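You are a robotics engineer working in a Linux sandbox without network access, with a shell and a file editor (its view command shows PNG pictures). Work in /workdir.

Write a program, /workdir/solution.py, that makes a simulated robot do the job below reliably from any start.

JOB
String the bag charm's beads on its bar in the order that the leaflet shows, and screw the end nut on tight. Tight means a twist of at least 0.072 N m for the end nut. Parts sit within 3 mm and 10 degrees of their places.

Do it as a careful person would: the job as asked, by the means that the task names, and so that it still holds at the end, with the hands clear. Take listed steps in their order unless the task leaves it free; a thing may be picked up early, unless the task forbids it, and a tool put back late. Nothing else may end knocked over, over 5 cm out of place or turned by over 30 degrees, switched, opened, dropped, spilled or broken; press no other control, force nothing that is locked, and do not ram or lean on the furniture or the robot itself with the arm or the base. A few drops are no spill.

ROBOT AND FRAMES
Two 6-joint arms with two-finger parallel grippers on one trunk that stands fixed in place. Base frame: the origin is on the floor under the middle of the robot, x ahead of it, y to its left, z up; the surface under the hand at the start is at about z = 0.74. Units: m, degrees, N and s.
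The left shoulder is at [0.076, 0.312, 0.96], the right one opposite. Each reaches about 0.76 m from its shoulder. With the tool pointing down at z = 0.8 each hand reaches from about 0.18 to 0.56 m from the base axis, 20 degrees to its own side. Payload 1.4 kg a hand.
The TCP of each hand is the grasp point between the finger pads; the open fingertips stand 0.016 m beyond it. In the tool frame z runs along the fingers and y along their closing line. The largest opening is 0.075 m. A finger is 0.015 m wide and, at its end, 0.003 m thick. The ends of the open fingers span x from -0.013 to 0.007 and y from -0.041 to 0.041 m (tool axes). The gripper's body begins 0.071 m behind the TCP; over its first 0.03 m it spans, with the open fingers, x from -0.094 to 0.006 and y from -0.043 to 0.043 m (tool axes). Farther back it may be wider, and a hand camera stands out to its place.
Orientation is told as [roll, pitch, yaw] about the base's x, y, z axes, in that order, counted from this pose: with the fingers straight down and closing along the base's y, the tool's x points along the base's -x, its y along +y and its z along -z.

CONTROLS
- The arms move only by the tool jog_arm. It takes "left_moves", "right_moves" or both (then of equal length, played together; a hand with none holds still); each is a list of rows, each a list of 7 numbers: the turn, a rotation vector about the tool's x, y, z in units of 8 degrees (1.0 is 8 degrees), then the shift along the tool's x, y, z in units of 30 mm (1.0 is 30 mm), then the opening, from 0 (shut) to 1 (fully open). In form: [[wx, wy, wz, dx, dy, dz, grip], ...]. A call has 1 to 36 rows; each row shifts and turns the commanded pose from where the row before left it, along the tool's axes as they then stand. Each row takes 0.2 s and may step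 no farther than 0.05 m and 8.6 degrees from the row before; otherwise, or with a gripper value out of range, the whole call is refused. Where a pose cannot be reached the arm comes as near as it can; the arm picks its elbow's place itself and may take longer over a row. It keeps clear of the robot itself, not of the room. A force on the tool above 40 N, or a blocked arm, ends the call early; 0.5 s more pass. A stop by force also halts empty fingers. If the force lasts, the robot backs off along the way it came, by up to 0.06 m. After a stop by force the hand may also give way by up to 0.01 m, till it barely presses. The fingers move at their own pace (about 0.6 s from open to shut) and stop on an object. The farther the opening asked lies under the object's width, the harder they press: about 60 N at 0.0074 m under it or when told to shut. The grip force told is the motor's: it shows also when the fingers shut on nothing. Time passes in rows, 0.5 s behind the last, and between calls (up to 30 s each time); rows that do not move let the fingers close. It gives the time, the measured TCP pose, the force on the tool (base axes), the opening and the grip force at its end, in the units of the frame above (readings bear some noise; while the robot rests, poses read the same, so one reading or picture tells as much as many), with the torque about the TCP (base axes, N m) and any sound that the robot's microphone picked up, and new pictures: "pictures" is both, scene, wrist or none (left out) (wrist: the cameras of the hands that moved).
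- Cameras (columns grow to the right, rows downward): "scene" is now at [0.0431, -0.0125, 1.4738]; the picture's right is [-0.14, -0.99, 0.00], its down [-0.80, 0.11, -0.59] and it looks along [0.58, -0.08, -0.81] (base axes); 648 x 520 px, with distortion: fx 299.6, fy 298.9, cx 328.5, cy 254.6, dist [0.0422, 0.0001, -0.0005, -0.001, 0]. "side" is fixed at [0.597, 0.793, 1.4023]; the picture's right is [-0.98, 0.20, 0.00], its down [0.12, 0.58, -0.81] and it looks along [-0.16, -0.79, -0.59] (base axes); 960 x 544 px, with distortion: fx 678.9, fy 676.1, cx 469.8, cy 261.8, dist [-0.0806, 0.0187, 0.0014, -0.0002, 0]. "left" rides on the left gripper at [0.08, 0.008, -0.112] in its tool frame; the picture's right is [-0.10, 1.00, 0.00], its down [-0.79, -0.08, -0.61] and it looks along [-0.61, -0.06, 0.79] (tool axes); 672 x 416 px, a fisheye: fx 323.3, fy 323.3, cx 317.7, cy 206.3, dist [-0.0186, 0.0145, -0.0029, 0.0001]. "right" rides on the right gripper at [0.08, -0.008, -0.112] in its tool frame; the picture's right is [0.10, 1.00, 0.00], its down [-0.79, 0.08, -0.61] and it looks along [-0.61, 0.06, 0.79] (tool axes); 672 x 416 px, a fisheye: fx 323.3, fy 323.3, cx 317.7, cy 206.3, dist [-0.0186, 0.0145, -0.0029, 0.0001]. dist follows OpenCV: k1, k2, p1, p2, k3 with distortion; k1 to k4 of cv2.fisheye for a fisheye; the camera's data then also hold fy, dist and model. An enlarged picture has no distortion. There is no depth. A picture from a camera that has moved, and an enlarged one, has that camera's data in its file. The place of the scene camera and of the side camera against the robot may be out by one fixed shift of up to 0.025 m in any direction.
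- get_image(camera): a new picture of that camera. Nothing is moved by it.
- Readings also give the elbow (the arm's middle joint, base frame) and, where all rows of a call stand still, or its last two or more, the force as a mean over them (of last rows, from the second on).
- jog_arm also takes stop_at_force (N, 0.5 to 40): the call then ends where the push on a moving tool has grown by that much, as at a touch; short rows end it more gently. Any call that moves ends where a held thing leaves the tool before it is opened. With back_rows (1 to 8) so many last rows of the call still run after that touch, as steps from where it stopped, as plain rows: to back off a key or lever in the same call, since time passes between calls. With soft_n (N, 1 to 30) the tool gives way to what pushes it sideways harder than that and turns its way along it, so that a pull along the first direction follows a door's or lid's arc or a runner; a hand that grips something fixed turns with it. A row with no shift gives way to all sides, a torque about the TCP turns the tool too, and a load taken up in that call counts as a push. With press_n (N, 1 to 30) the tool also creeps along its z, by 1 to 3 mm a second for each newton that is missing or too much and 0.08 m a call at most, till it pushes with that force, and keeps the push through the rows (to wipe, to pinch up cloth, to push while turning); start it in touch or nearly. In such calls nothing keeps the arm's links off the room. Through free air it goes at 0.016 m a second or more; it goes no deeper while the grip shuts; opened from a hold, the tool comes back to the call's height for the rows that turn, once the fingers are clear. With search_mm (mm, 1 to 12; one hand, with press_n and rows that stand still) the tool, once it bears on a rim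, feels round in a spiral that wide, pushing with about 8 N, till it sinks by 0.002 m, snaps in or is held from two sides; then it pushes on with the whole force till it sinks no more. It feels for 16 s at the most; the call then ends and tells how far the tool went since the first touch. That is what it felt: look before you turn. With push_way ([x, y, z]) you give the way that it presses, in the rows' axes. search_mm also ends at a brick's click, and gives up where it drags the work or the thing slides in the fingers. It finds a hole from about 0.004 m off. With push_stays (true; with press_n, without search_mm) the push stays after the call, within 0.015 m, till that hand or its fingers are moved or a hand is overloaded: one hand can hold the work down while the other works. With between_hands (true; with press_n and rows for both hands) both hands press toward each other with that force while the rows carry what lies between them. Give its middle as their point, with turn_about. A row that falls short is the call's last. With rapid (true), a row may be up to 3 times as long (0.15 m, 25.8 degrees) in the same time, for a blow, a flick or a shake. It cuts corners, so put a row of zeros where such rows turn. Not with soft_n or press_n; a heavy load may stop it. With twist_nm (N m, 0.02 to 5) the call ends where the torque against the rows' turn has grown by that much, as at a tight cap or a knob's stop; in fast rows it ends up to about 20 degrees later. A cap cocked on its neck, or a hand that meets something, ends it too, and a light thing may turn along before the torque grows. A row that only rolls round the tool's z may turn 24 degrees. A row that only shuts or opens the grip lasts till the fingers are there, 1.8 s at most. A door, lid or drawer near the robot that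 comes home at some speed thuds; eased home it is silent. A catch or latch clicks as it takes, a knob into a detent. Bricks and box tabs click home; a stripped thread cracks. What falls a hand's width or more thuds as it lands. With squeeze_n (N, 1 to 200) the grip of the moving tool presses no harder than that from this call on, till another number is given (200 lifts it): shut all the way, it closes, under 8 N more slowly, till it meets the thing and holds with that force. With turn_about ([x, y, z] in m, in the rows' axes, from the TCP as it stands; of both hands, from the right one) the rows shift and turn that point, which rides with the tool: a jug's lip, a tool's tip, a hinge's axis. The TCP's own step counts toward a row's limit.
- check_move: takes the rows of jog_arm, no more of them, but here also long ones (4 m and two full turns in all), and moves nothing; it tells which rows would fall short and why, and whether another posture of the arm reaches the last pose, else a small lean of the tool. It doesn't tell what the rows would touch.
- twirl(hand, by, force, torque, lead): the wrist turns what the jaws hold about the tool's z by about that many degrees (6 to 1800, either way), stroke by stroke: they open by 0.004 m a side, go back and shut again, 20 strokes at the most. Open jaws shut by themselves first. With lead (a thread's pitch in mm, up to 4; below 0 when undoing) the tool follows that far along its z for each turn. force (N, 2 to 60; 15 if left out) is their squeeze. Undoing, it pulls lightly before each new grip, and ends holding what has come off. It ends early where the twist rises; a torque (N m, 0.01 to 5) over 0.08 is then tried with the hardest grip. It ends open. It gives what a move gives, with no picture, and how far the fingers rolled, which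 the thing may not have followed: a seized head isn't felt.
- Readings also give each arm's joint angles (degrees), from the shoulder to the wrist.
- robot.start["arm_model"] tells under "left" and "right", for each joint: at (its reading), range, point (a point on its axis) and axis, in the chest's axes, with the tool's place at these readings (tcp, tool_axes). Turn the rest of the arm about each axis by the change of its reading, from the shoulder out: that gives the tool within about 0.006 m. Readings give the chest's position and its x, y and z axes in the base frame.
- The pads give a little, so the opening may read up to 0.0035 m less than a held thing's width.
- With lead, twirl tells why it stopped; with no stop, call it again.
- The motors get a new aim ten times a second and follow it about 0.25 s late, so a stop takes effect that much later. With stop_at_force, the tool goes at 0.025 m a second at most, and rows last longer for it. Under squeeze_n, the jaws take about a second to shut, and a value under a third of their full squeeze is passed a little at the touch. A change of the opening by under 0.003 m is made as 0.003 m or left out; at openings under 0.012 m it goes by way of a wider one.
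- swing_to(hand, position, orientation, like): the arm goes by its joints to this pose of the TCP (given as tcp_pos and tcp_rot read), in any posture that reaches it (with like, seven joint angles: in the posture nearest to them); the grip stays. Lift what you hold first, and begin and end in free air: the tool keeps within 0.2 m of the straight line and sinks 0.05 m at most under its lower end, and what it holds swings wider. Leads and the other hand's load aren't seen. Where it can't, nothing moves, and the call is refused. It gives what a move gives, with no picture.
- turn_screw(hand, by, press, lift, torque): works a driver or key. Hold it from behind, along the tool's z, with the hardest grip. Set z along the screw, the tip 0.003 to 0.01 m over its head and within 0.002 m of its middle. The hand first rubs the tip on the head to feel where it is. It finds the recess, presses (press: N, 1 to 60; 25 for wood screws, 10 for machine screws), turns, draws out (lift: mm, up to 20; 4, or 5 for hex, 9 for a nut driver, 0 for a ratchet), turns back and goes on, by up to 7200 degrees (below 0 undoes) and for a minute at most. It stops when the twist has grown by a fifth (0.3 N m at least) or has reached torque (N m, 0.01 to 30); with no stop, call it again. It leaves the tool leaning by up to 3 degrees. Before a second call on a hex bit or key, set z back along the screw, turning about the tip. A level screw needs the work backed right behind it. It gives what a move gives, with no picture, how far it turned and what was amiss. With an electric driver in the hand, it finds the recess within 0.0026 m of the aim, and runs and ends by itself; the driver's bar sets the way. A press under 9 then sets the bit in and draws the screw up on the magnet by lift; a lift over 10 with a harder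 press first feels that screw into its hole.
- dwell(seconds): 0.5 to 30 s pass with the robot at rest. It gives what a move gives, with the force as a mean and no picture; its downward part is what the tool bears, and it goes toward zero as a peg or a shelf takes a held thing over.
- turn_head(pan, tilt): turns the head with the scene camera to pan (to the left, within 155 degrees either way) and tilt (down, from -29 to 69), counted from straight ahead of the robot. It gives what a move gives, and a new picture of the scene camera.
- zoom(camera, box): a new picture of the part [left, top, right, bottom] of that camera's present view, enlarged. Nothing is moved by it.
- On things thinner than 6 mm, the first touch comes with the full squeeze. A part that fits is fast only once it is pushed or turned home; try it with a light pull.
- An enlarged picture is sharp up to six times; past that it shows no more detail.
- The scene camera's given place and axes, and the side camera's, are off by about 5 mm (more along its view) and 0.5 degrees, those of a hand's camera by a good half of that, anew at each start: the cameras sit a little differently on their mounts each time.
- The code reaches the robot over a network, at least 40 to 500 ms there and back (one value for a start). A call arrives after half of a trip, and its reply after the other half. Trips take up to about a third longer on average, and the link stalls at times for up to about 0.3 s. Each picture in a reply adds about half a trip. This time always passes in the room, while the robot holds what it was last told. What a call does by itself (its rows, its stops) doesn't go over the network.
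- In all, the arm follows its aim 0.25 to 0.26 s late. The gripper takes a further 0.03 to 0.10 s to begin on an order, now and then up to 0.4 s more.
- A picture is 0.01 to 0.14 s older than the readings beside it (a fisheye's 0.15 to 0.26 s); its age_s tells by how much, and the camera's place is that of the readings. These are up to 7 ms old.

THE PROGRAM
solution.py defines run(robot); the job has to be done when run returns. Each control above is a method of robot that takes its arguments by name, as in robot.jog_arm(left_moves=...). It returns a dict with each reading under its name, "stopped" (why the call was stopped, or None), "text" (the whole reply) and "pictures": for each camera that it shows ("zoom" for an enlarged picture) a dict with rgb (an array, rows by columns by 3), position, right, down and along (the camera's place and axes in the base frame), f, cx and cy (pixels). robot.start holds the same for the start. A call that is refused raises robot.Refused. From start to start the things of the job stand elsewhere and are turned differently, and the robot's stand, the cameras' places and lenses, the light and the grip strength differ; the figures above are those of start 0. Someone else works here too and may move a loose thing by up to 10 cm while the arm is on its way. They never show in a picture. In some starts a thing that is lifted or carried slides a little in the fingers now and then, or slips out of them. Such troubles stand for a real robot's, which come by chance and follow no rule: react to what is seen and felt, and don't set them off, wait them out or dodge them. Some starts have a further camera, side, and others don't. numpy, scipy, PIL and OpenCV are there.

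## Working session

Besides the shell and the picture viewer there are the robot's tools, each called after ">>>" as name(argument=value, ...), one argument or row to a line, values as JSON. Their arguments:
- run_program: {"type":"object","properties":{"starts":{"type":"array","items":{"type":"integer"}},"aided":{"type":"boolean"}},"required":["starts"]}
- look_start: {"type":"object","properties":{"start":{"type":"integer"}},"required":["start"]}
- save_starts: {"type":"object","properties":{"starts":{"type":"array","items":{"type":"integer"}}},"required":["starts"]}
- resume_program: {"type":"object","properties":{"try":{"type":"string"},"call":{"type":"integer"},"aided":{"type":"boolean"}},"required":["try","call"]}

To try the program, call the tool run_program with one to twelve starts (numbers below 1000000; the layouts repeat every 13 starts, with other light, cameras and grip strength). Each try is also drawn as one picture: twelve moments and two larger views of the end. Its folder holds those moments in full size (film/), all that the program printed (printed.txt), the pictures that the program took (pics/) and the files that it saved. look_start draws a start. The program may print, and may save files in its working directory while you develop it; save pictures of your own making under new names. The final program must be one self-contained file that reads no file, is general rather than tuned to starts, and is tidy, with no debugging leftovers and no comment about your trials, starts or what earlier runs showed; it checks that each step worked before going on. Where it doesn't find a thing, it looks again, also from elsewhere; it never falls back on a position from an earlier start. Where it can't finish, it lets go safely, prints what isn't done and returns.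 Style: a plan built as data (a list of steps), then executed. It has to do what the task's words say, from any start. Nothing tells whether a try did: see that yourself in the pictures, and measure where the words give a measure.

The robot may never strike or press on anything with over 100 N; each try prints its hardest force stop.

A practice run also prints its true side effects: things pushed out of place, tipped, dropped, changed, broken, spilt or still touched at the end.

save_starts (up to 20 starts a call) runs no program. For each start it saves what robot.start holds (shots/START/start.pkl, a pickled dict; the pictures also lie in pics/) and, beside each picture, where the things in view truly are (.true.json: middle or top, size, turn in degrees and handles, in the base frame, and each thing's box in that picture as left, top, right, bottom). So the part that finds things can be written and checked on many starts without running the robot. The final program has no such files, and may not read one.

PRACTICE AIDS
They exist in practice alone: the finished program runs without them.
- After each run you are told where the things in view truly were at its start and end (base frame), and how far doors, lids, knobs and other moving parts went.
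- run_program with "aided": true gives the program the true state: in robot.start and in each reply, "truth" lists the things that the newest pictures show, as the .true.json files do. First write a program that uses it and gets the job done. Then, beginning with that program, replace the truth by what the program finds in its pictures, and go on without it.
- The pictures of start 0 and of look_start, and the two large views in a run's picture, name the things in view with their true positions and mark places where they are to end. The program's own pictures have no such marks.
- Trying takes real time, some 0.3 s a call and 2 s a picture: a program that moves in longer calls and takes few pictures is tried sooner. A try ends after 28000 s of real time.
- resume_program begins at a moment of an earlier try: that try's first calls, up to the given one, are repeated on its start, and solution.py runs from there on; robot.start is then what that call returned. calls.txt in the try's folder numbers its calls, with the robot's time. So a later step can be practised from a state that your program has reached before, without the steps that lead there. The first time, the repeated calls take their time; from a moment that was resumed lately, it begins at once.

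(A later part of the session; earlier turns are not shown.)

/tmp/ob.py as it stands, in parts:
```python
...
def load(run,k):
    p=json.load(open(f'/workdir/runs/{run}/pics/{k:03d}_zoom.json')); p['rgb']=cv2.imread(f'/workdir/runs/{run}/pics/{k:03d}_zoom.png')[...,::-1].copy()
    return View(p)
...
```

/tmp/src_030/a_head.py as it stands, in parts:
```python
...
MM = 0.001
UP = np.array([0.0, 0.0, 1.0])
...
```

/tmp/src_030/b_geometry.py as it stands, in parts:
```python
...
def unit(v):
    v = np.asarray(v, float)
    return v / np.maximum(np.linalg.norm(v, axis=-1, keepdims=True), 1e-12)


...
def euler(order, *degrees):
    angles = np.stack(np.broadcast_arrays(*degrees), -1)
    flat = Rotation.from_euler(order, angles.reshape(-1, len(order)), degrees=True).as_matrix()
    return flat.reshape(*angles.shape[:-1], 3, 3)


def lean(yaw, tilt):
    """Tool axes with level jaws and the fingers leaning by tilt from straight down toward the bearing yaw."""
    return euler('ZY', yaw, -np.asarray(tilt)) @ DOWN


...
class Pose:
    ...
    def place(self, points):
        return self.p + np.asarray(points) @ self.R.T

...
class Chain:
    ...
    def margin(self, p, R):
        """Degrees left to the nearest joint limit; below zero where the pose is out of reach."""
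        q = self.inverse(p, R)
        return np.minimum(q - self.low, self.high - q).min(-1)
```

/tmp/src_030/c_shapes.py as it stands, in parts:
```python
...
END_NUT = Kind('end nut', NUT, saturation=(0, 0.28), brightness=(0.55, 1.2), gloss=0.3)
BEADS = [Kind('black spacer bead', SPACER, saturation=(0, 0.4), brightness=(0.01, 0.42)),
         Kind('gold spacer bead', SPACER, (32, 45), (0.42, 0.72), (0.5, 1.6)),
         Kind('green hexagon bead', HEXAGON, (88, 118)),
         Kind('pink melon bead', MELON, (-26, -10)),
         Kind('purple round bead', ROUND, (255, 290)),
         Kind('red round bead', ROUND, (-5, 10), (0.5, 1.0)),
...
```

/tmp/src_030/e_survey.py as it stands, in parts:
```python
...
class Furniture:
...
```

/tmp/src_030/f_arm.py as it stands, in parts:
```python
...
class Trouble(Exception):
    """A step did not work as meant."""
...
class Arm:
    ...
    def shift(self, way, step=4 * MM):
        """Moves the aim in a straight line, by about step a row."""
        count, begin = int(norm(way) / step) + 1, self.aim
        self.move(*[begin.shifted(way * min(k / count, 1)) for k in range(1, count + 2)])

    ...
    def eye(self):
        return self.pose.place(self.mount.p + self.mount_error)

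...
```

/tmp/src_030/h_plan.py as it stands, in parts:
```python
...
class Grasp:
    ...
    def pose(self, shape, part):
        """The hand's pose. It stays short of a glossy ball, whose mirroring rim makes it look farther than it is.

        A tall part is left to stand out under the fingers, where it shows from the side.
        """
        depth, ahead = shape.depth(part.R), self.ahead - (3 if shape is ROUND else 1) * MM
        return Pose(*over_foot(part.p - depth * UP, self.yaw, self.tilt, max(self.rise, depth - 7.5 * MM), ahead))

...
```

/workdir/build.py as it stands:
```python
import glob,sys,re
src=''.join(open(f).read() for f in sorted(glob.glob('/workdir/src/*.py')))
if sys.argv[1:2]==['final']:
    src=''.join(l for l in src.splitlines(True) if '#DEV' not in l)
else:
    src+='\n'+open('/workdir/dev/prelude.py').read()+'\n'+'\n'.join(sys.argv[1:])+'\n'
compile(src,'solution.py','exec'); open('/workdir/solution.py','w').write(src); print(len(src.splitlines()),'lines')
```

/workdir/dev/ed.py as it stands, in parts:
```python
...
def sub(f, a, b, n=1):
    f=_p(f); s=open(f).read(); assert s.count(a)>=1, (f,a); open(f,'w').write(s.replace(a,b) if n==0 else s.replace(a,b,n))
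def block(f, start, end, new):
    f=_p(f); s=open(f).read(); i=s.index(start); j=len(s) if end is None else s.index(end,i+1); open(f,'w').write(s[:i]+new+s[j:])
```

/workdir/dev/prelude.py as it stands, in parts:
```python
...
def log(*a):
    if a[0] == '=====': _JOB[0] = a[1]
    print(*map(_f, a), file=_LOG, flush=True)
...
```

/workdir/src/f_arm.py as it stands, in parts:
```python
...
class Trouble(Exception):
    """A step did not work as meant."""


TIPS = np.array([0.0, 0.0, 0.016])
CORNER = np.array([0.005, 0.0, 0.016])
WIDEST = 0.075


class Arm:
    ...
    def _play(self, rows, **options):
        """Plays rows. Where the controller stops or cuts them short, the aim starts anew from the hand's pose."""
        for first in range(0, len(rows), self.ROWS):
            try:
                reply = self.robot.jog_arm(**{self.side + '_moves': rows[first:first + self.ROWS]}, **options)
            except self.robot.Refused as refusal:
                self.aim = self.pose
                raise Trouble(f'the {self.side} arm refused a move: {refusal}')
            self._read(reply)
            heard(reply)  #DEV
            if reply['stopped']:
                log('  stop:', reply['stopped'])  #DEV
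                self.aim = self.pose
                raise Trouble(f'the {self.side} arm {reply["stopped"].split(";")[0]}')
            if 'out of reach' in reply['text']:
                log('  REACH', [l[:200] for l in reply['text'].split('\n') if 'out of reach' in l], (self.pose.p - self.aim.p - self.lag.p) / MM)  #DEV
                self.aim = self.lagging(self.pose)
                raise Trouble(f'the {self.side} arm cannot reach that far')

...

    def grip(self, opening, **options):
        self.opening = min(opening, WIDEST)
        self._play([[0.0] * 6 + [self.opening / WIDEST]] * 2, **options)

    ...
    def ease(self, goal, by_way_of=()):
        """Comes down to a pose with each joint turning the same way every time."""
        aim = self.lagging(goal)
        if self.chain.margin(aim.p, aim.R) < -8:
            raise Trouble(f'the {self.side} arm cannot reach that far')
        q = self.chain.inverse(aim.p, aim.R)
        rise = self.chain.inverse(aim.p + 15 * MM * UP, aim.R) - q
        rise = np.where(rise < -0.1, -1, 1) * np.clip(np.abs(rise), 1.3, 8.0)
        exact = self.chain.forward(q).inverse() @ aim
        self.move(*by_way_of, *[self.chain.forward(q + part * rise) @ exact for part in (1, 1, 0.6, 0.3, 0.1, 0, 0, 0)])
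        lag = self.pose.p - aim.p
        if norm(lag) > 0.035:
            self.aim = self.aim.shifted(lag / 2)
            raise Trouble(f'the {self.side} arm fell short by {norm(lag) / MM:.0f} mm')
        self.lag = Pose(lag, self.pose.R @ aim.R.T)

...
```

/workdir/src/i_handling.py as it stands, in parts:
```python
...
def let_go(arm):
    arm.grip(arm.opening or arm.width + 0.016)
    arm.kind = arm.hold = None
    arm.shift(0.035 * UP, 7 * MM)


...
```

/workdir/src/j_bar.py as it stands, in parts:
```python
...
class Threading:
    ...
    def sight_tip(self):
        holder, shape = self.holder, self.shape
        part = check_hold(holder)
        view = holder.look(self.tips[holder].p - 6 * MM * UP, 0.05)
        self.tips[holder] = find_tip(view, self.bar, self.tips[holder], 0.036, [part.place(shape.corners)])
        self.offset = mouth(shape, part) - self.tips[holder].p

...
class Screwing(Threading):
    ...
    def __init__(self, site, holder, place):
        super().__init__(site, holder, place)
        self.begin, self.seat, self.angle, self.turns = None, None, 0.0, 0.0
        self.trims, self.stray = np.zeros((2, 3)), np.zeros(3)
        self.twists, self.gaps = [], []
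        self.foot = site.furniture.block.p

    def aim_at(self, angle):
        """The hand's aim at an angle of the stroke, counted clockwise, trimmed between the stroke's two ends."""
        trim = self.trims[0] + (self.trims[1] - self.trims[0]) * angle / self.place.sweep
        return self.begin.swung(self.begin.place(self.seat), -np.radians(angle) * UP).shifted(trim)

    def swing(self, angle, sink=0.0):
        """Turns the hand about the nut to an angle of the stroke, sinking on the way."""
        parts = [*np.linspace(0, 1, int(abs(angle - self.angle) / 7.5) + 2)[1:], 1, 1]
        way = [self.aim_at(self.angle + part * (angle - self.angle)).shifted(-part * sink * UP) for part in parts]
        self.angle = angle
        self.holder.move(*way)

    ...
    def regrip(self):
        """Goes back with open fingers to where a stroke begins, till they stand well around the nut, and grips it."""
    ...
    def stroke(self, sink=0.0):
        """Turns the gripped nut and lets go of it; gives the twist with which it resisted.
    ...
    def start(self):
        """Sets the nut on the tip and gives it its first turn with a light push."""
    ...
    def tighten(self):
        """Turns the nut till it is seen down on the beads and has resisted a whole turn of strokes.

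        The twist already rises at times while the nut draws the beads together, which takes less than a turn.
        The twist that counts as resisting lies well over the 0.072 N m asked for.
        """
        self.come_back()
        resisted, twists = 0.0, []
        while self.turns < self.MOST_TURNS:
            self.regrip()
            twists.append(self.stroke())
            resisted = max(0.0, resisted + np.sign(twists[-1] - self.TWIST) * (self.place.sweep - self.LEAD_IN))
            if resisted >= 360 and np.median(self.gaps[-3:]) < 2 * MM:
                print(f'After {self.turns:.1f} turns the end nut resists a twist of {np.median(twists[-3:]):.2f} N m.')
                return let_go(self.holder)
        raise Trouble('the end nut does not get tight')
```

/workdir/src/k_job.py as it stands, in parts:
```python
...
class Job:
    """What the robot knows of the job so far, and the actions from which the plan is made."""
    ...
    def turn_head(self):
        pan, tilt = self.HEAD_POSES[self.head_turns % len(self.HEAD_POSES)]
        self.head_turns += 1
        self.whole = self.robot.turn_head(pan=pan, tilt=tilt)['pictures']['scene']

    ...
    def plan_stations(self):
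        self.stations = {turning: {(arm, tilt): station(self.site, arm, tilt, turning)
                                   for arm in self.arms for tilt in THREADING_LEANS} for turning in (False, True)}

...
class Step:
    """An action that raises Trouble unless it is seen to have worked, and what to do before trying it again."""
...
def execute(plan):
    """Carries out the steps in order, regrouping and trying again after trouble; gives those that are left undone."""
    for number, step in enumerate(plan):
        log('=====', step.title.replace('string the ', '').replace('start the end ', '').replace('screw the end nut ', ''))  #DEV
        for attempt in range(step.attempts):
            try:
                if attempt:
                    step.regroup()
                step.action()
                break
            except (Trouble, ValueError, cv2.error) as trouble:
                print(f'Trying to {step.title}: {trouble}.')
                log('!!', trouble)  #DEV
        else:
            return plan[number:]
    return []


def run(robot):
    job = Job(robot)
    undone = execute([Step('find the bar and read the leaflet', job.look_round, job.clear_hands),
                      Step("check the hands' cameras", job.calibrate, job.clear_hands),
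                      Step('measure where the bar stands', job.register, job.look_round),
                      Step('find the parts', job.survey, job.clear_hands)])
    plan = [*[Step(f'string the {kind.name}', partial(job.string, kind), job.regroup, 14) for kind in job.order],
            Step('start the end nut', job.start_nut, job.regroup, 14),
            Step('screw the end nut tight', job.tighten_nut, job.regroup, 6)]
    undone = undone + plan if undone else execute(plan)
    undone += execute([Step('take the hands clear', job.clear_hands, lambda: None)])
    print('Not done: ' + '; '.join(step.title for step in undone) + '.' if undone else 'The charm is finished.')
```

View /tmp/m1.png

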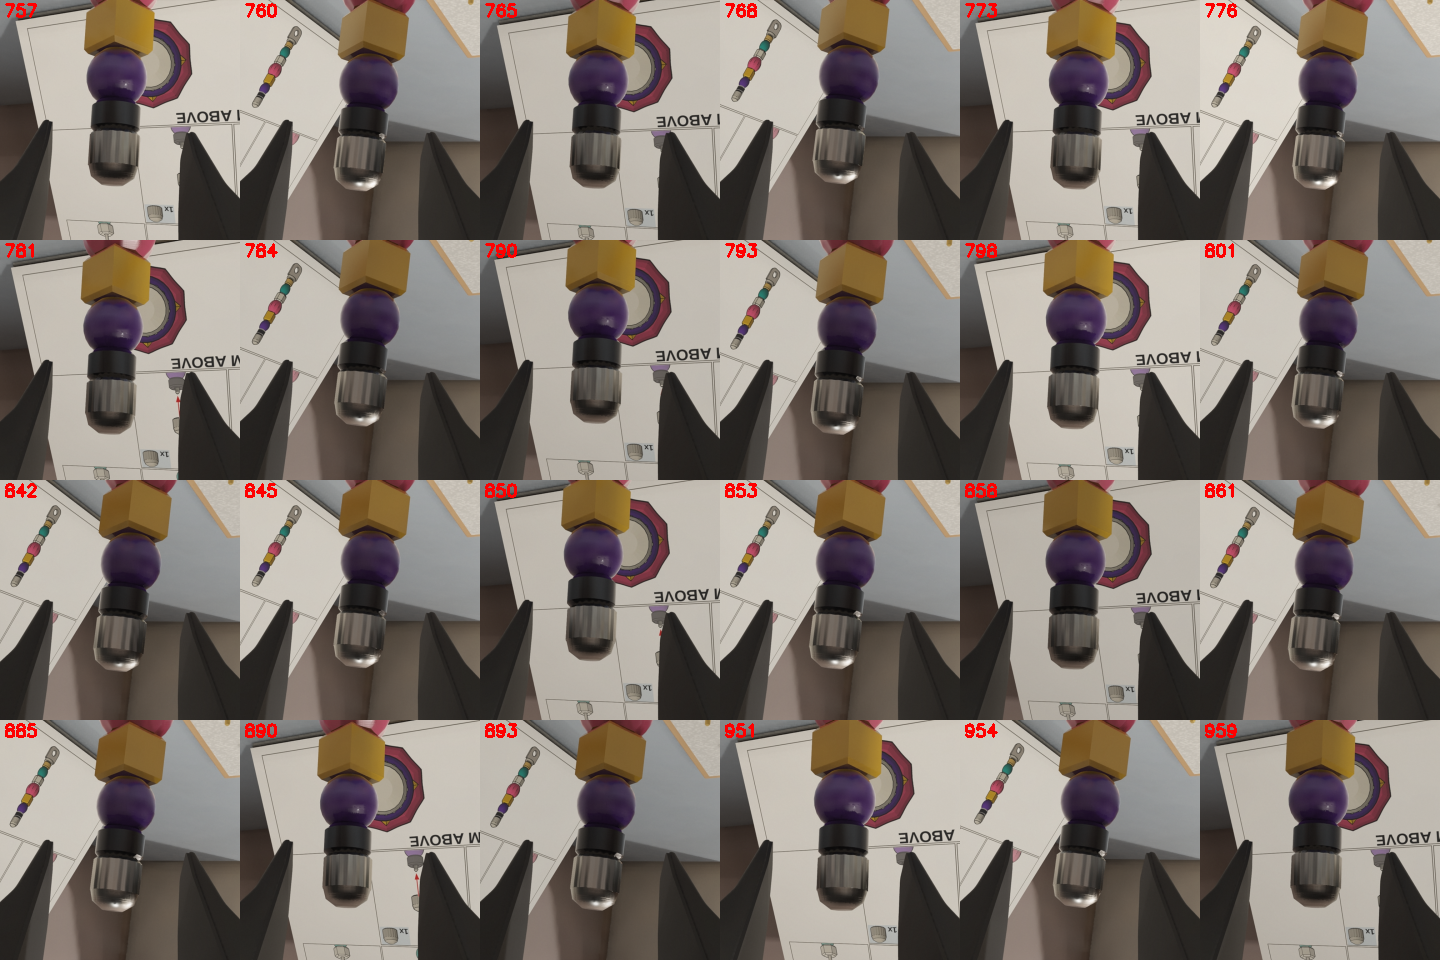

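```bash
cd /workdir && cp -r src /tmp/src_031 && grep -n "shift(" src/*.py | cut -c1-170 && grep -n "def rehearse" -A18 src/j_bar.py && grep -n "def clear_hands" -A18 src/k_job.py && grep -rn -i "reach" dev/exp1[012].py | head
```

```text
src/f_arm.py:64:    def shift(self, way, step=4 * MM):
src/i_handling.py:79:        arm.shift((miss[2] + 2 * MM) * UP)
src/i_handling.py:84:            arm.shift(min(miss[2] - 0.7 * MM, 0.0) * UP)
src/i_handling.py:90:        arm.shift(above)
src/i_handling.py:101:    arm.shift(0.03 * UP)
src/i_handling.py:109:        arm.shift(-step * UP, step / 2)
src/i_handling.py:121:    arm.shift(0.035 * UP, 7 * MM)
src/j_bar.py:136:                self.holder.shift(max(above - self.holder.aim.p[2], 0) * UP, 2.5 * MM)
src/j_bar.py:186:                holder.shift(4 * MM * UP)
src/j_bar.py:206:            self.holder.shift(-(self.offset[2] + (depth if entered else 4 * MM)) * UP, 1.2 * MM)
src/j_bar.py:220:            self.holder.shift((self.GAP + 10 * MM - self.offset[2]) * UP, 2 * MM)
src/j_bar.py:336:        holder.shift(-(self.offset[2] + 5 * MM) * UP, 1.2 * MM)
src/j_bar.py:357:            holder.shift(self.aim_at(0).p - holder.aim.p)
src/k_job.py:50:                arm.shift(0.02 * UP)
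251:    def rehearse(self):
252-        """Makes a stroke in the air to learn how far the nut would stray from the bar in it."""
253-        holder = self.holder
254-        self.seat = holder.hold.p
255-        self.hover(0.03)
256-        self.sight_tip()
257-        self.begin, before, tip = holder.aim, holder.pose.place(self.seat), self.tips[holder]
258-        self.swing(self.place.sweep)
259-        self.sight_tip()
260-        self.stray = (holder.pose.place(self.seat) - self.tips[holder].p) - (before - tip.p)
261-        self.trims[1] = -self.stray
262-        log('  strays', -self.trims[1] / MM, truly(END_NUT))  #DEV
263-        self.tips[holder] = tip
264-
265-    def miss(self):
266-        """How far the nut is from its seat between the open fingers.
267-
268-        The nut mirrors its surroundings along its outline, so its distance is taken from the beads under it.
269-        """
46:    def clear_hands(self):
47-        """Takes both hands out of the way. One that was left holding a part puts it down and is trusted less."""
48-        for arm in self.arms:
49-            if arm.kind:
50-                arm.shift(0.02 * UP)
51-            if arm.kind and arm.width > 5 * MM:
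52-                stations = self.stations[arm.kind is END_NUT]
53-                for tilt in THREADING_LEANS:
54-                    stations[arm, tilt].cost += 1.0
55-                self.site.park(self.site.other(arm))
56-                self.site.sightings.insert(0, set_down(self.site, arm, stations))
57-            elif arm.opening == 0 or arm.pose.p[2] < 0.9:
58-                let_go(arm)
59-        for arm in self.arms:
60-            self.site.park(arm)
61-
62-    def see_furniture(self):
63-        """The leaflet, the boards and the block, each time seen with the head turned another way."""
64-        self.turn_head()
```

```bash
cd /workdir && grep -l "out of reach" runs/*/printed.txt runs/*/log.txt 2>/dev/null | head; f=$(grep -l "out of reach" runs/*/printed.txt | head -1); cut -c1-260 $f | head -60; tail -40 $(dirname $f)/solution.py
```

```text
runs/025_start35/printed.txt
t: 220.4
left_tcp_pos: [0.5164, 0.0761, 0.9576]
left_tcp_rot: [0.7, -55.6, -70.8]
left_contact_force: [0.1, 0.2, 0.0]
left_ft_torque: [0.0, 0.03, 0.02]
left_width: 0.03
left_finger_force: 0.1
left_joint angles: [15.9, 26.7, 0.0, 88.8, 23.8, 48.1, -38.4]
left_elbow: [0.194, 0.2621, 1.196]
right_tcp_pos: [0.5549, 0.0137, 0.9607]
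right_tcp_rot: [-0.4, -34.8, 30.1]
right_contact_force: [-0.1, -1.2, -0.1]
right_ft_torque: [0.0, 0.05, 0.05]
right_width: 0.018
right_finger_force: 20.5
right_joint angles: [32.7, 62.5, 0.0, 17.6, 65.2, 91.9, 2.2]
right_elbow: [0.2739, -0.1629, 1.082]
right hand out of reach, approached as far as the arm can: row 2 (row 2: the arm can't take that pose from this posture; short by 0.03 m and 1.0 degrees)
right joints allow a turn about the tool's z of: [110.0, -120.0]
chest position: [-0.0001, 0.0001, 0.9601]
chest axes: [[1.0, 0.0, 0.0], [0.0, 1.0, 0.0], [0.0, 0.0, 1.0]]
head pan, tilt: [5.0, 55.0]
def run(robot):
    print(robot.start['text'][:1500])
```

```bash
cd /workdir && python - <<'E'
exec(open('/workdir/dev/ed.py').read())
sub('f_arm','''    """A step did not work as meant."""

''','''    """A step did not work as meant."""


class OutOfReach(Trouble):
    """An arm cannot take a pose."""

''')
sub('f_arm',"raise Trouble(f'the {self.side} arm cannot reach that far')","raise OutOfReach(f'the {self.side} arm cannot reach that far')",0)
sub('f_arm','''    def grip(self, opening, **options):
''','''    def lift(self, height, step=4 * MM):
        """Rises by height; where the arm's reach ends before that, the hand draws in toward the shoulder instead."""
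        try:
            self.shift(height * UP, step)
        except OutOfReach:
            self.shift(0.02 * unit((self.chain.base - self.pose.p) * [1, 1, 0]), step)

    def reaches(self, aim):
        return self.chain.margin(aim.p, aim.R) > 0

    def grip(self, opening, **options):
''')
sub('f_arm','''        if self.chain.margin(aim.p, aim.R) < -8:
''','''        if self.chain.margin(aim.p, aim.R) < -8:
            log('  REACH ease', aim.p, self.chain.margin(aim.p, aim.R), self.lag.p / MM)  #DEV
''')
sub('i_handling','    arm.shift(0.03 * UP)\n','    arm.lift(0.03)\n')
sub('i_handling','    arm.shift(0.035 * UP, 7 * MM)\n','    arm.lift(0.035, 7 * MM)\n')
sub('k_job','                arm.shift(0.02 * UP)\n','                arm.lift(0.02)\n')
sub('j_bar','''self.holder.shift(max(above - self.holder.aim.p[2], 0) * UP, 2.5 * MM)''','''self.holder.lift(max(above - self.holder.aim.p[2], 0), 2.5 * MM)''')
sub('j_bar','''        """Makes a stroke in the air to learn how far the nut would stray from the bar in it."""
''','''        """Makes a stroke in the air, as long as the arm's reach allows, to learn how far the nut would stray in it."""
''')
sub('j_bar','''        self.swing(self.place.sweep)
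        self.sight_tip()
''','''        while not holder.reaches(self.aim_at(self.place.sweep)):
            self.place = replace(self.place, sweep=self.place.sweep - 5)
            if self.place.sweep < 35:
                raise OutOfReach(f'the {holder.side} arm has too little reach to turn the end nut')
        log('  sweep', self.place.sweep)  #DEV
        self.swing(self.place.sweep)
        self.sight_tip()
''')
sub('j_bar','''        self.begin, self.seat, self.angle, self.turns = None, None, 0.0, 0.0
''','''        self.begin, self.seat = None, None
        self.angle, self.turns, self.resisted = 0.0, 0.0, 0.0
''')
block('j_bar','''        resisted, twists = 0.0, []''','''        raise Trouble('the end nut does not get tight')''','''        while self.turns < self.MOST_TURNS:
            self.regrip()
            twist = self.stroke()
            self.resisted = max(0.0, self.resisted + np.sign(twist - self.TWIST) * (self.place.sweep - self.LEAD_IN))
            if self.resisted >= 360 and twist > self.TWIST and np.median(self.gaps[-3:]) < 2 * MM:
                print(f'After {self.turns:.1f} turns the end nut resists a twist of {twist:.2f} N m.')
                return let_go(self.holder)
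''')
sub('k_job',"job.tighten_nut, job.regroup, 6)","job.tighten_nut, job.regroup, 14)")
sub('k_job','''                print(f'Trying to {step.title}: {trouble}.')
''','''                print(f'Trying to {step.title}: {trouble}.')
                log('   at', ' < '.join(f.name for f in reversed(__import__('traceback').extract_tb(trouble.__traceback__))))  #DEV
''')
E
grep -n "def execute" -A22 src/k_job.py; python build.py; sed -n 20,45p src/i_handling.py >/dev/null; grep -n "def travel" -A12 src/g_site.py
```

```text
249:def execute(plan):
250-    """Carries out the steps in order, regrouping and trying again after trouble; gives those that are left undone."""
251-    for number, step in enumerate(plan):
252-        log('=====', step.title.replace('string the ', '').replace('start the end ', '').replace('screw the end nut ', ''))  #DEV
253-        for attempt in range(step.attempts):
254-            try:
255-                if attempt:
256-                    step.regroup()
257-                step.action()
258-                break
259-            except (Trouble, ValueError, cv2.error) as trouble:
260-                print(f'Trying to {step.title}: {trouble}.')
261-                log('   at', ' < '.join(f.name for f in reversed(__import__('traceback').extract_tb(trouble.__traceback__))))  #DEV
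262-                log('!!', trouble)  #DEV
263-        else:
264-            return plan[number:]
265-    return []
266-
267-
268-def run(robot):
269-    job = Job(robot)
270-    undone = execute([Step('find the bar and read the leaflet', job.look_round, job.clear_hands),
271-                      Step("check the hands' cameras", job.calibrate, job.clear_hands),
2076 lines
135:    def travel(self, arm, goal):
136-        arm.ease(goal, [pose.shifted(-arm.lag.p) for pose in self.route(arm, goal.shifted(15 * MM * UP))])
137-
138-    def park(self, arm):
139-        """Takes a hand out of the way and out of the scene camera's view."""
140-        y = self.furniture.block.p[1] + arm.sign * 0.4 if self.furniture else arm.sign * 0.33
141-        goal = Pose(np.array([0.25, y, 0.98]), lean(0, 0))
142-        if norm(goal.p - arm.pose.p) > 0.02:
143-            arm.move(*self.route(arm, goal))
144-
145-
146-def detours(chain, ends):
147-    """Ways between two poses that are raised and drawn in toward the shoulder by various amounts, shortest first."""
```

>>> run_program(
  starts=[113,116],
  aided=true,
)

```text
start 113: the program ran to its end; ended at 1789 s after 913 calls; force stops 0; side effects: none; picture: runs/033_start113/film.png
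truly, at the start (base frame, m): gold spacer bead middle [0.547, 0.186, 0.757], turned 6.0 degrees; teal round bead middle [0.556, -0.075, 0.748], turned 15.0 degrees; white hexagon bead middle [0.522, -0.242, 0.759], turned 18.0 degrees; pink melon bead middle [0.588, 0.113, 0.762], turned 179.0 degrees; yellow cube bead middle [0.578, 0.237, 0.76], turned 48.0 degrees; purple round bead middle [0.501, 0.246, 0.76], turned -15.0 degrees; black spacer bead middle [0.449, -0.16, 0.745], turned -90.0 degrees; end nut middle [0.571, -0.233, 0.76], turned 78.0 degrees; bead board middle [0.54, -0.165, 0.749], turned -90.0 degrees; red round bead middle [0.568, -0.14, 0.76], turned -90.0 degrees; charm bar middle [0.55, 0.005, 0.819], turned -90.0 degrees; beading block middle [0.55, 0.005, 0.756], turned -90.0 degrees; green hexagon bead middle [0.513, 0.117, 0.759], turned -95.0 degrees
truly, at the end (base frame, m): gold spacer bead middle [0.55, 0.005, 0.781], turned -62.0 degrees; teal round bead middle [0.55, 0.006, 0.794], turned -43.0 degrees; white hexagon bead middle [0.55, 0.006, 0.81], turned 43.0 degrees; pink melon bead middle [0.55, 0.005, 0.828], turned 158.0 degrees; yellow cube bead middle [0.55, 0.005, 0.847], turned -14.0 degrees; purple round bead middle [0.55, 0.005, 0.863], turned -107.0 degrees; black spacer bead middle [0.55, 0.005, 0.877], turned 168.0 degrees; end nut middle [0.55, 0.005, 0.89], turned 152.0 degrees; green hexagon bead middle [0.513, 0.117, 0.759], turned -95.0 degrees; bead board middle [0.545, 0.164, 0.749], turned -95.0 degrees; bead board middle [0.54, -0.165, 0.749], turned -90.0 degrees
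Trying to string the gold spacer bead: the gold spacer bead is not where it was seen.
Trying to string the teal round bead: the right arm cannot reach that far.
After 8.4 turns the end nut resists a twist of 0.15 N m.
The charm is finished.

start 116: the program ran to its end; ended at 1377 s after 867 calls; force stops 0; side effects: none; picture: runs/033_start116/film.png
truly, at the start (base frame, m): gold spacer bead middle [0.54, 0.121, 0.757], turned 176.0 degrees; teal round bead middle [0.419, -0.111, 0.749], turned -88.0 degrees; white hexagon bead middle [0.463, -0.315, 0.747], turned -118.0 degrees; pink melon bead middle [0.559, 0.169, 0.762], turned -157.0 degrees; yellow cube bead middle [0.614, 0.057, 0.748], turned 102.0 degrees; purple round bead middle [0.445, 0.187, 0.748], turned 138.0 degrees; black spacer bead middle [0.548, -0.135, 0.757], turned -52.0 degrees; end nut middle [0.536, -0.179, 0.76], turned 37.0 degrees; charm bar middle [0.55, -0.045, 0.819], turned -90.0 degrees; bead board middle [0.541, -0.207, 0.749], turned -94.0 degrees; red round bead middle [0.571, -0.184, 0.76], turned -94.0 degrees; beading block middle [0.55, -0.045, 0.756], turned -90.0 degrees; green hexagon bead middle [0.514, 0.076, 0.759], turned -92.0 degrees
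truly, at the end (base frame, m): gold spacer bead middle [0.55, -0.045, 0.781], turned 141.0 degrees; teal round bead middle [0.55, -0.045, 0.794], turned 51.0 degrees; white hexagon bead middle [0.55, -0.045, 0.81], turned -72.0 degrees; pink melon bead middle [0.55, -0.045, 0.828], turned 168.0 degrees; yellow cube bead middle [0.55, -0.044, 0.847], turned -127.0 degrees; purple round bead middle [0.55, -0.045, 0.863], turned 46.0 degrees; black spacer bead middle [0.55, -0.045, 0.877], turned 93.0 degrees; end nut middle [0.55, -0.045, 0.89], turned -177.0 degrees; bead board middle [0.543, 0.125, 0.749], turned -92.0 degrees; green hexagon bead middle [0.513, 0.076, 0.759], turned -92.0 degrees; bead board middle [0.541, -0.207, 0.749], turned -94.0 degrees
Trying to screw the end nut tight: the right arm stopped in row 12 (right hand): the held thing left the tool.
After 7.8 turns the end nut resists a twist of 0.31 N m.
The charm is finished.
```

```bash
cd /workdir; grep -n -E "REACH|   at |sweep|!!|!-" runs/033_start113/log.txt | cut -c1-330; grep -n "REACH" -B24 runs/033_start113/log.txt | cut -c1-150 | head -40
```

```text
15:   at recognise < take < fetch < string < execute
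16:!! the gold spacer bead is not where it was seen
99:!- the cameras do not agree on where the teal round bead is
100:  REACH ease [0.6 0.  1. ] -14 [-1.5  1.1 -4.2]
101:   at ease < travel < hover < attempt < string < execute
102:!! the right arm cannot reach that far
515:  sweep 85
76-   44 jaws 62/0.73 [ 0.  -0.2  0.4] [-1.8 -0.4  0.1]
77-   45 side 12/0.60 0.39 1.53
78-   46 bar 33/0.30 [ 8.2 -2.7 -0.4]
79-   47 bar 57/0.70 [-0.2  0.1 -0. ]
80-  gauge [-1.4  8.8 12. ] [-6.8  3.2] T[548, 14, 910]|7 d-0.5 
81-   48 hold 35/0.61 [ 1.3 -0.3 12.7] [-0.1 -0.   1. ] 17.8
82-   49 jaws 61/0.70 [8.5 0.3 2.6] [-0.5 -0.5 -0.5]
83-   50 side 16/0.72 -0.47 1.97
84-   51 bar -7/-0.07 [-5.4  2.8 -8. ]
85-   52 bar 52/0.65 [0.  0.  0.2]
86-  gauge [6.8 5.1 7.9] [-3.4  2.8] T[558, 1, 903]|2 d6.0 DOUBT
87-   53 hold 34/0.61 [ 1.3  0.1 12.8] [-0.1 -0.   1. ] 17.8
88-   54 jaws 61/0.72 [-0.4 -0.2  0.3] [-0.8 -0.8 -0.7]
89-   55 side 17/0.74 -0.26 1.94
90-   56 bar -7/-0.09 [-5.8  2.6 -6.9]
91-   57 bar 56/0.69 [-0.1  0.1 -0.1]
92-  gauge [ 7.3  4.1 11.6] [-2.9  2.2] T[558, 0, 906]|1 d6.4 DOUBT
93-   58 hold 34/0.61 [ 1.2 -0.1 12.7] [-0.1 -0.   1. ] 17.8
94-   59 jaws 57/0.71 [-0.4 -0.4  0.4] [-0.6 -0.5 -0.8]
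95-   60 side 18/0.77 -0.27 1.88
96-   61 bar -9/-0.09 [-4.3  3.9 -3.8]
97-   62 bar 51/0.64 [0.  0.1 0.1]
98-  gauge [ 7.7  4.1 16. ] [-3.3  2.9] T[559, 0, 911]|1 d6.2 DOUBT
99-!- the cameras do not agree on where the teal round bead is
100:  REACH ease [0.6 0.  1. ] -14 [-1.5  1.1 -4.2]
```

```bash
cd /workdir && python /tmp/yw.py 033 14; grep -n -E "   at |sweep|!!|!-" runs/033_start116/log.txt | cut -c1-200; grep -n "stop:" -B34 -A24 runs/033_start116/log.txt | cut -c1-150
```

```text
033_start113 39 nut 6.98 free [0.   0.03 0.07] w14.8
    78/63:3,4 75/74:6,7 76/16:5,7 10/-0:12*,23 71/2:10,7 74/2:5,3 76/2:8,8 1/2:17*,27 -0/1:18*,29 1/-0:6*,25 -0/1:18*,31 -1/-0:17*,19 gap 1.1
033_start116 33 nut 6.80 free [0.   0.04 0.1 ] w14.8
    82/86:3,4 82/20:4,1 75/24:6,5 80/51:6*,10 71/2:6*,34 -1/-0:21*,22 -0/-0:23*,20 1/2:23*,32 gap 0.8
476:  sweep 90
714:   at _play < move < swing < stroke < tighten < tighten_nut < execute
715:!! the right arm stopped in row 12 (right hand): the held thing left the tool
679-   464 nut 33/0.76 [ 1.  -2.7  0.2] T[550, -45, 890]|0
680- stroke 5.72 0.05 False 0.06 [-0.7  4.   4.   3.7  2.2  4.8] w14.8 g0.8
681-   465 crown 46/0.62 [-2.9 -1.   1.9]
682-   466 nut 34/0.67 [-1.8 -0.7 -0.7] T[550, -45, 890]|0
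683-  now T[548, -50, 890]|2 yaw 130 -170 -91
684-   467 crown 43/0.65 [-0.4 -1.8  0.5]
685-   468 nut 31/0.70 [-0.1 -2.  -1.9] T[550, -45, 890]|0
686- stroke 5.94 0.03 False 0.04 [-1.4  3.7  3.7  3.7  1.4  4.2] w14.4 g0.7
687-   469 crown 47/0.64 [0.3 0.1 1. ]
688-   470 nut 33/0.67 [ 1.  -0.  -1.4] T[550, -45, 890]|0
689-  now T[549, -50, 890]|2 yaw 48 170 -91
690-   471 crown 41/0.60 [1.3 1.8 1.4]
691-   472 nut 43/0.80 [ 1.8  1.8 -1.1] T[550, -45, 890]|0
692- stroke 6.17 0.04 False 0.01 [-1.   3.7  3.2  4.4  2.1  3.8] w14.8 g0.5
693-   473 crown 48/0.64 [ 0.5 -0.1  2.1]
694-   474 nut 33/0.68 [ 1.  -0.1 -0.5] T[550, -45, 890]|0
695-  now T[549, -50, 890]|2 yaw -27 146 -91
696-   475 crown 42/0.64 [-1.   2.5  0.3]
697-   476 nut 33/0.73 [-0.5  2.4 -1.9] T[550, -45, 890]|0
698- stroke 6.4 0.06 False 0.05 [-0.6  3.6  3.   4.2  3.1  3.4] w14.8 g0.5
699-   477 crown 42/0.63 [-2.  -0.7  2.6]
700-   478 nut 29/0.69 [-1.3 -0.6  0.2] T[550, -45, 890]|0
701-  now T[549, -49, 890]|2 yaw -107 95 -92
702-   479 crown 50/0.64 [-1.9  1.6  2.3]
703-   480 nut 35/0.80 [-1.4  1.7  0.2] T[550, -45, 890]|0
704- stroke 6.63 0.06 True 0.1 [-1.1  3.4  3.   3.6  3.8  3.5] w14.8 g0.8
705-   481 crown 47/0.64 [-1.9  0.8  2.1]
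706-   482 nut 32/0.64 [-1.   0.5 -0.4] T[550, -45, 890]|0
707-  now T[549, -48, 890]|2 yaw -178 93 -92
708-   483 crown 49/0.65 [-0.9 -3.4  2.1]
709-   484 nut 26/0.59 [-0.6 -3.5 -0.1] T[550, -45, 890]|0
710- stroke 6.86 0.06 True 0.34 [-1.5  3.6  2.9  3.4  2.4  3.5] w14.8 g0.8
711-   485 crown 46/0.63 [-0.6  1.4  2.1]
712-   486 nut 30/0.61 [ 0.2  1.4 -0.4] T[550, -45, 890]|0
713:  stop: stopped in row 12 (right hand): the held thing left the tool; the commanded pose is now the measured one
714-   at _play < move < swing < stroke < tighten < tighten_nut < execute
715-!! the right arm stopped in row 12 (right hand): the held thing left the tool
716-regroup [ 2.  -1.4 -0. ] 2 2
717-survey gre38 red22 end10 end8 end8 end7 end7 end6
718-   487 crown 48/0.63 [ 0.  -0.6  3.4]
719-   488 nut 37/0.72 [ 0.8 -0.8  0.7] T[550, -45, 890]|0
720-  now T[552, -49, 890]|2 yaw -177 93 -92
721-   489 crown 48/0.62 [-0.9 -5.   1.7]
722-   490 nut 30/0.61 [-0.7 -5.3 -0.4] T[550, -45, 890]|0
723- stroke 7.31 0.21 True 0.22 [-1.1  3.9  3.   3.1  0.2  3.5] w14.1 g0.5
724-   491 crown 46/0.64 [-0.2 -0.   4.1]
725-   492 nut 35/0.66 [ 0.5 -0.3  1.4] T[550, -45, 890]|0
726-  now T[553, -50, 890]|3 yaw -177 93 -91
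727-   493 crown 46/0.63 [ 2.1 -2.2  1.9]
728-   494 nut 33/0.67 [ 2.3 -2.5 -0.3] T[550, -45, 890]|0
729- stroke 7.54 0.23 True 0.2 [-0.9  3.8  3.6  4.1 -0.8  4.1] w13.3 g0.8
730-   495 crown 47/0.64 [-1.5  1.1  2.3]
731-   496 nut 36/0.69 [-0.8  0.9 -0.3] T[550, -45, 890]|0
732-  now T[551, -49, 890]|2 yaw -178 91 -92
733-   497 crown 48/0.65 [ 1.7 -0.1  2.4]
734-   498 nut 30/0.65 [ 2.  -0.4  0.3] T[550, -45, 890]|0
735- stroke 7.77 0.23 True 0.32 [-1.3  4.1  3.4  4.9 -0.9  4.2] w14.4 g0.8
736-===== take the hands clear
```

```bash
cd /workdir && python - <<'E'
import pickle,subprocess,json,numpy as np
st=pickle.load(open('shots/113/start.pkl','rb'))
model=json.loads(json.dumps(st['arm_model'],default=lambda o:np.asarray(o).tolist()))
extra=f'''
def _run(robot):
    robot.start.setdefault('arm_model', {model!r}); robot.start.setdefault('pictures', {{}})
    job = Job(robot); site = job.site; job.turn_head()
    site.furniture = Furniture(Pose(np.array([.762,-.038,.871]),euler('ZY',-5,-60)),[Pose(np.array([.54,-.165,.752]),np.eye(3)),Pose(np.array([.545,.164,.752]),np.eye(3))],Pose(np.array([.55,.005,.772]),np.eye(3)))
    site.strung = [next(k for k in BEADS if k.name.startswith(n)) for n in 'gold teal white pink yellow purple black'.split()]
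    job.plan_stations()
    arm = job.arms[1]; arm.kind, arm.opening = END_NUT, 0
    arm.hold = Pose(np.array([.002, 0, .0135]), lean(0, 45).T)
    print('before', arm.pose.p / MM, arm.chain.margin(arm.pose.p, arm.pose.R))
    print(execute([Step('take the hands clear', job.clear_hands, lambda: None)]))
    print('after', arm.pose.p / MM, arm.width)
'''
subprocess.run(['python','build.py',extra])
E
```

```text
2088 lines
```

>>> resume_program(
  try="031_start113",
  call=546,
  aided=true,
)

```text
start 113: the program ran to its end; ended at 1218 s after 16 calls; force stops 0; side effects: none; picture: runs/034_start113/film.png
truly, at the start (base frame, m): gold spacer bead middle [0.547, 0.186, 0.757], turned 6.0 degrees; teal round bead middle [0.556, -0.075, 0.748], turned 15.0 degrees; white hexagon bead middle [0.522, -0.242, 0.759], turned 18.0 degrees; pink melon bead middle [0.588, 0.113, 0.762], turned 179.0 degrees; yellow cube bead middle [0.578, 0.237, 0.76], turned 48.0 degrees; purple round bead middle [0.501, 0.246, 0.76], turned -15.0 degrees; black spacer bead middle [0.449, -0.16, 0.745], turned -90.0 degrees; end nut middle [0.571, -0.233, 0.76], turned 78.0 degrees; bead board middle [0.54, -0.165, 0.749], turned -90.0 degrees; red round bead middle [0.568, -0.14, 0.76], turned -90.0 degrees; charm bar middle [0.55, 0.005, 0.819], turned -90.0 degrees; beading block middle [0.55, 0.005, 0.756], turned -90.0 degrees; green hexagon bead middle [0.513, 0.117, 0.759], turned -95.0 degrees
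truly, at the end (base frame, m): gold spacer bead middle [0.55, 0.005, 0.781], turned -11.0 degrees; teal round bead middle [0.551, 0.005, 0.794], turned -34.0 degrees; white hexagon bead middle [0.551, 0.005, 0.81], turned 38.0 degrees; pink melon bead middle [0.55, 0.004, 0.828], turned 158.0 degrees; yellow cube bead middle [0.55, 0.005, 0.847], turned 8.0 degrees; purple round bead middle [0.55, 0.004, 0.863], turned -153.0 degrees; black spacer bead middle [0.55, 0.005, 0.877], turned -87.0 degrees; end nut middle [0.459, -0.031, 0.749], turned 108.0 degrees; bead board middle [0.54, -0.165, 0.749], turned -90.0 degrees; green hexagon bead middle [0.513, 0.117, 0.759], turned -95.0 degrees; bead board middle [0.545, 0.164, 0.749], turned -95.0 degrees
before [ 526.     1.6 1022.2] -12.164649399220636
[]
after [ 251.1 -397.8  979.2] 0.0311
```

```bash
cd /workdir && python build.py final && cp solution.py /tmp/final_035.py && diff /tmp/final_031.py solution.py; awk 'length>120' solution.py; grep -n -i -E "truth|#DEV|open\(|log\(|trial" solution.py; python -c "import solution"; python -c "print([s%13 for s in (4001,4002,4003,4004,4005,4006,4007,4008,4009,4010,4011,4013)])"
```

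```text
1992 lines
740a741,744
> class OutOfReach(Trouble):
>     """An arm cannot take a pose."""
> 
> 
788c792
<                 raise Trouble(f'the {self.side} arm cannot reach that far')
---
>                 raise OutOfReach(f'the {self.side} arm cannot reach that far')
797a802,811
>     def lift(self, height, step=4 * MM):
>         """Rises by height; where the arm's reach ends before that, the hand draws in toward the shoulder instead."""
>         try:
>             self.shift(height * UP, step)
>         except OutOfReach:
>             self.shift(0.02 * unit((self.chain.base - self.pose.p) * [1, 1, 0]), step)
> 
>     def reaches(self, aim):
>         return self.chain.margin(aim.p, aim.R) > 0
> 
810c824
<             raise Trouble(f'the {self.side} arm cannot reach that far')
---
>             raise OutOfReach(f'the {self.side} arm cannot reach that far')
1310c1324
<     arm.shift(0.03 * UP)
---
>     arm.lift(0.03)
1328c1342
<     arm.shift(0.035 * UP, 7 * MM)
---
>     arm.lift(0.035, 7 * MM)
1474c1488
<                 self.holder.shift(max(above - self.holder.aim.p[2], 0) * UP, 2.5 * MM)
---
>                 self.holder.lift(max(above - self.holder.aim.p[2], 0), 2.5 * MM)
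1571c1585,1586
<         self.begin, self.seat, self.angle, self.turns = None, None, 0.0, 0.0
---
>         self.begin, self.seat = None, None
>         self.angle, self.turns, self.resisted = 0.0, 0.0, 0.0
1589c1604
<         """Makes a stroke in the air to learn how far the nut would stray from the bar in it."""
---
>         """Makes a stroke in the air, as long as the arm's reach allows, to learn how far the nut would stray in it."""
1594a1610,1613
>         while not holder.reaches(self.aim_at(self.place.sweep)):
>             self.place = replace(self.place, sweep=self.place.sweep - 5)
>             if self.place.sweep < 35:
>                 raise OutOfReach(f'the {holder.side} arm has too little reach to turn the end nut')
1698d1716
<         resisted, twists = 0.0, []
1701,1704c1719,1722
<             twists.append(self.stroke())
<             resisted = max(0.0, resisted + np.sign(twists[-1] - self.TWIST) * (self.place.sweep - self.LEAD_IN))
<             if resisted >= 360 and np.median(self.gaps[-3:]) < 2 * MM:
<                 print(f'After {self.turns:.1f} turns the end nut resists a twist of {np.median(twists[-3:]):.2f} N m.')
---
>             twist = self.stroke()
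>             self.resisted = max(0.0, self.resisted + np.sign(twist - self.TWIST) * (self.place.sweep - self.LEAD_IN))
>             if self.resisted >= 360 and twist > self.TWIST and np.median(self.gaps[-3:]) < 2 * MM:
>                 print(f'After {self.turns:.1f} turns the end nut resists a twist of {twist:.2f} N m.')
1755c1773
<                 arm.shift(0.02 * UP)
---
>                 arm.lift(0.02)
1971c1989
<             Step('screw the end nut tight', job.tighten_nut, job.regroup, 6)]
---
>             Step('screw the end nut tight', job.tighten_nut, job.regroup, 14)]
443:        smooth = cv2.GaussianBlur(np.log(self.rgb + 14) @ self.CHANNELS.T, (0, 0), blur)
[10, 11, 12, 0, 1, 2, 3, 4, 5, 6, 7, 9]
```

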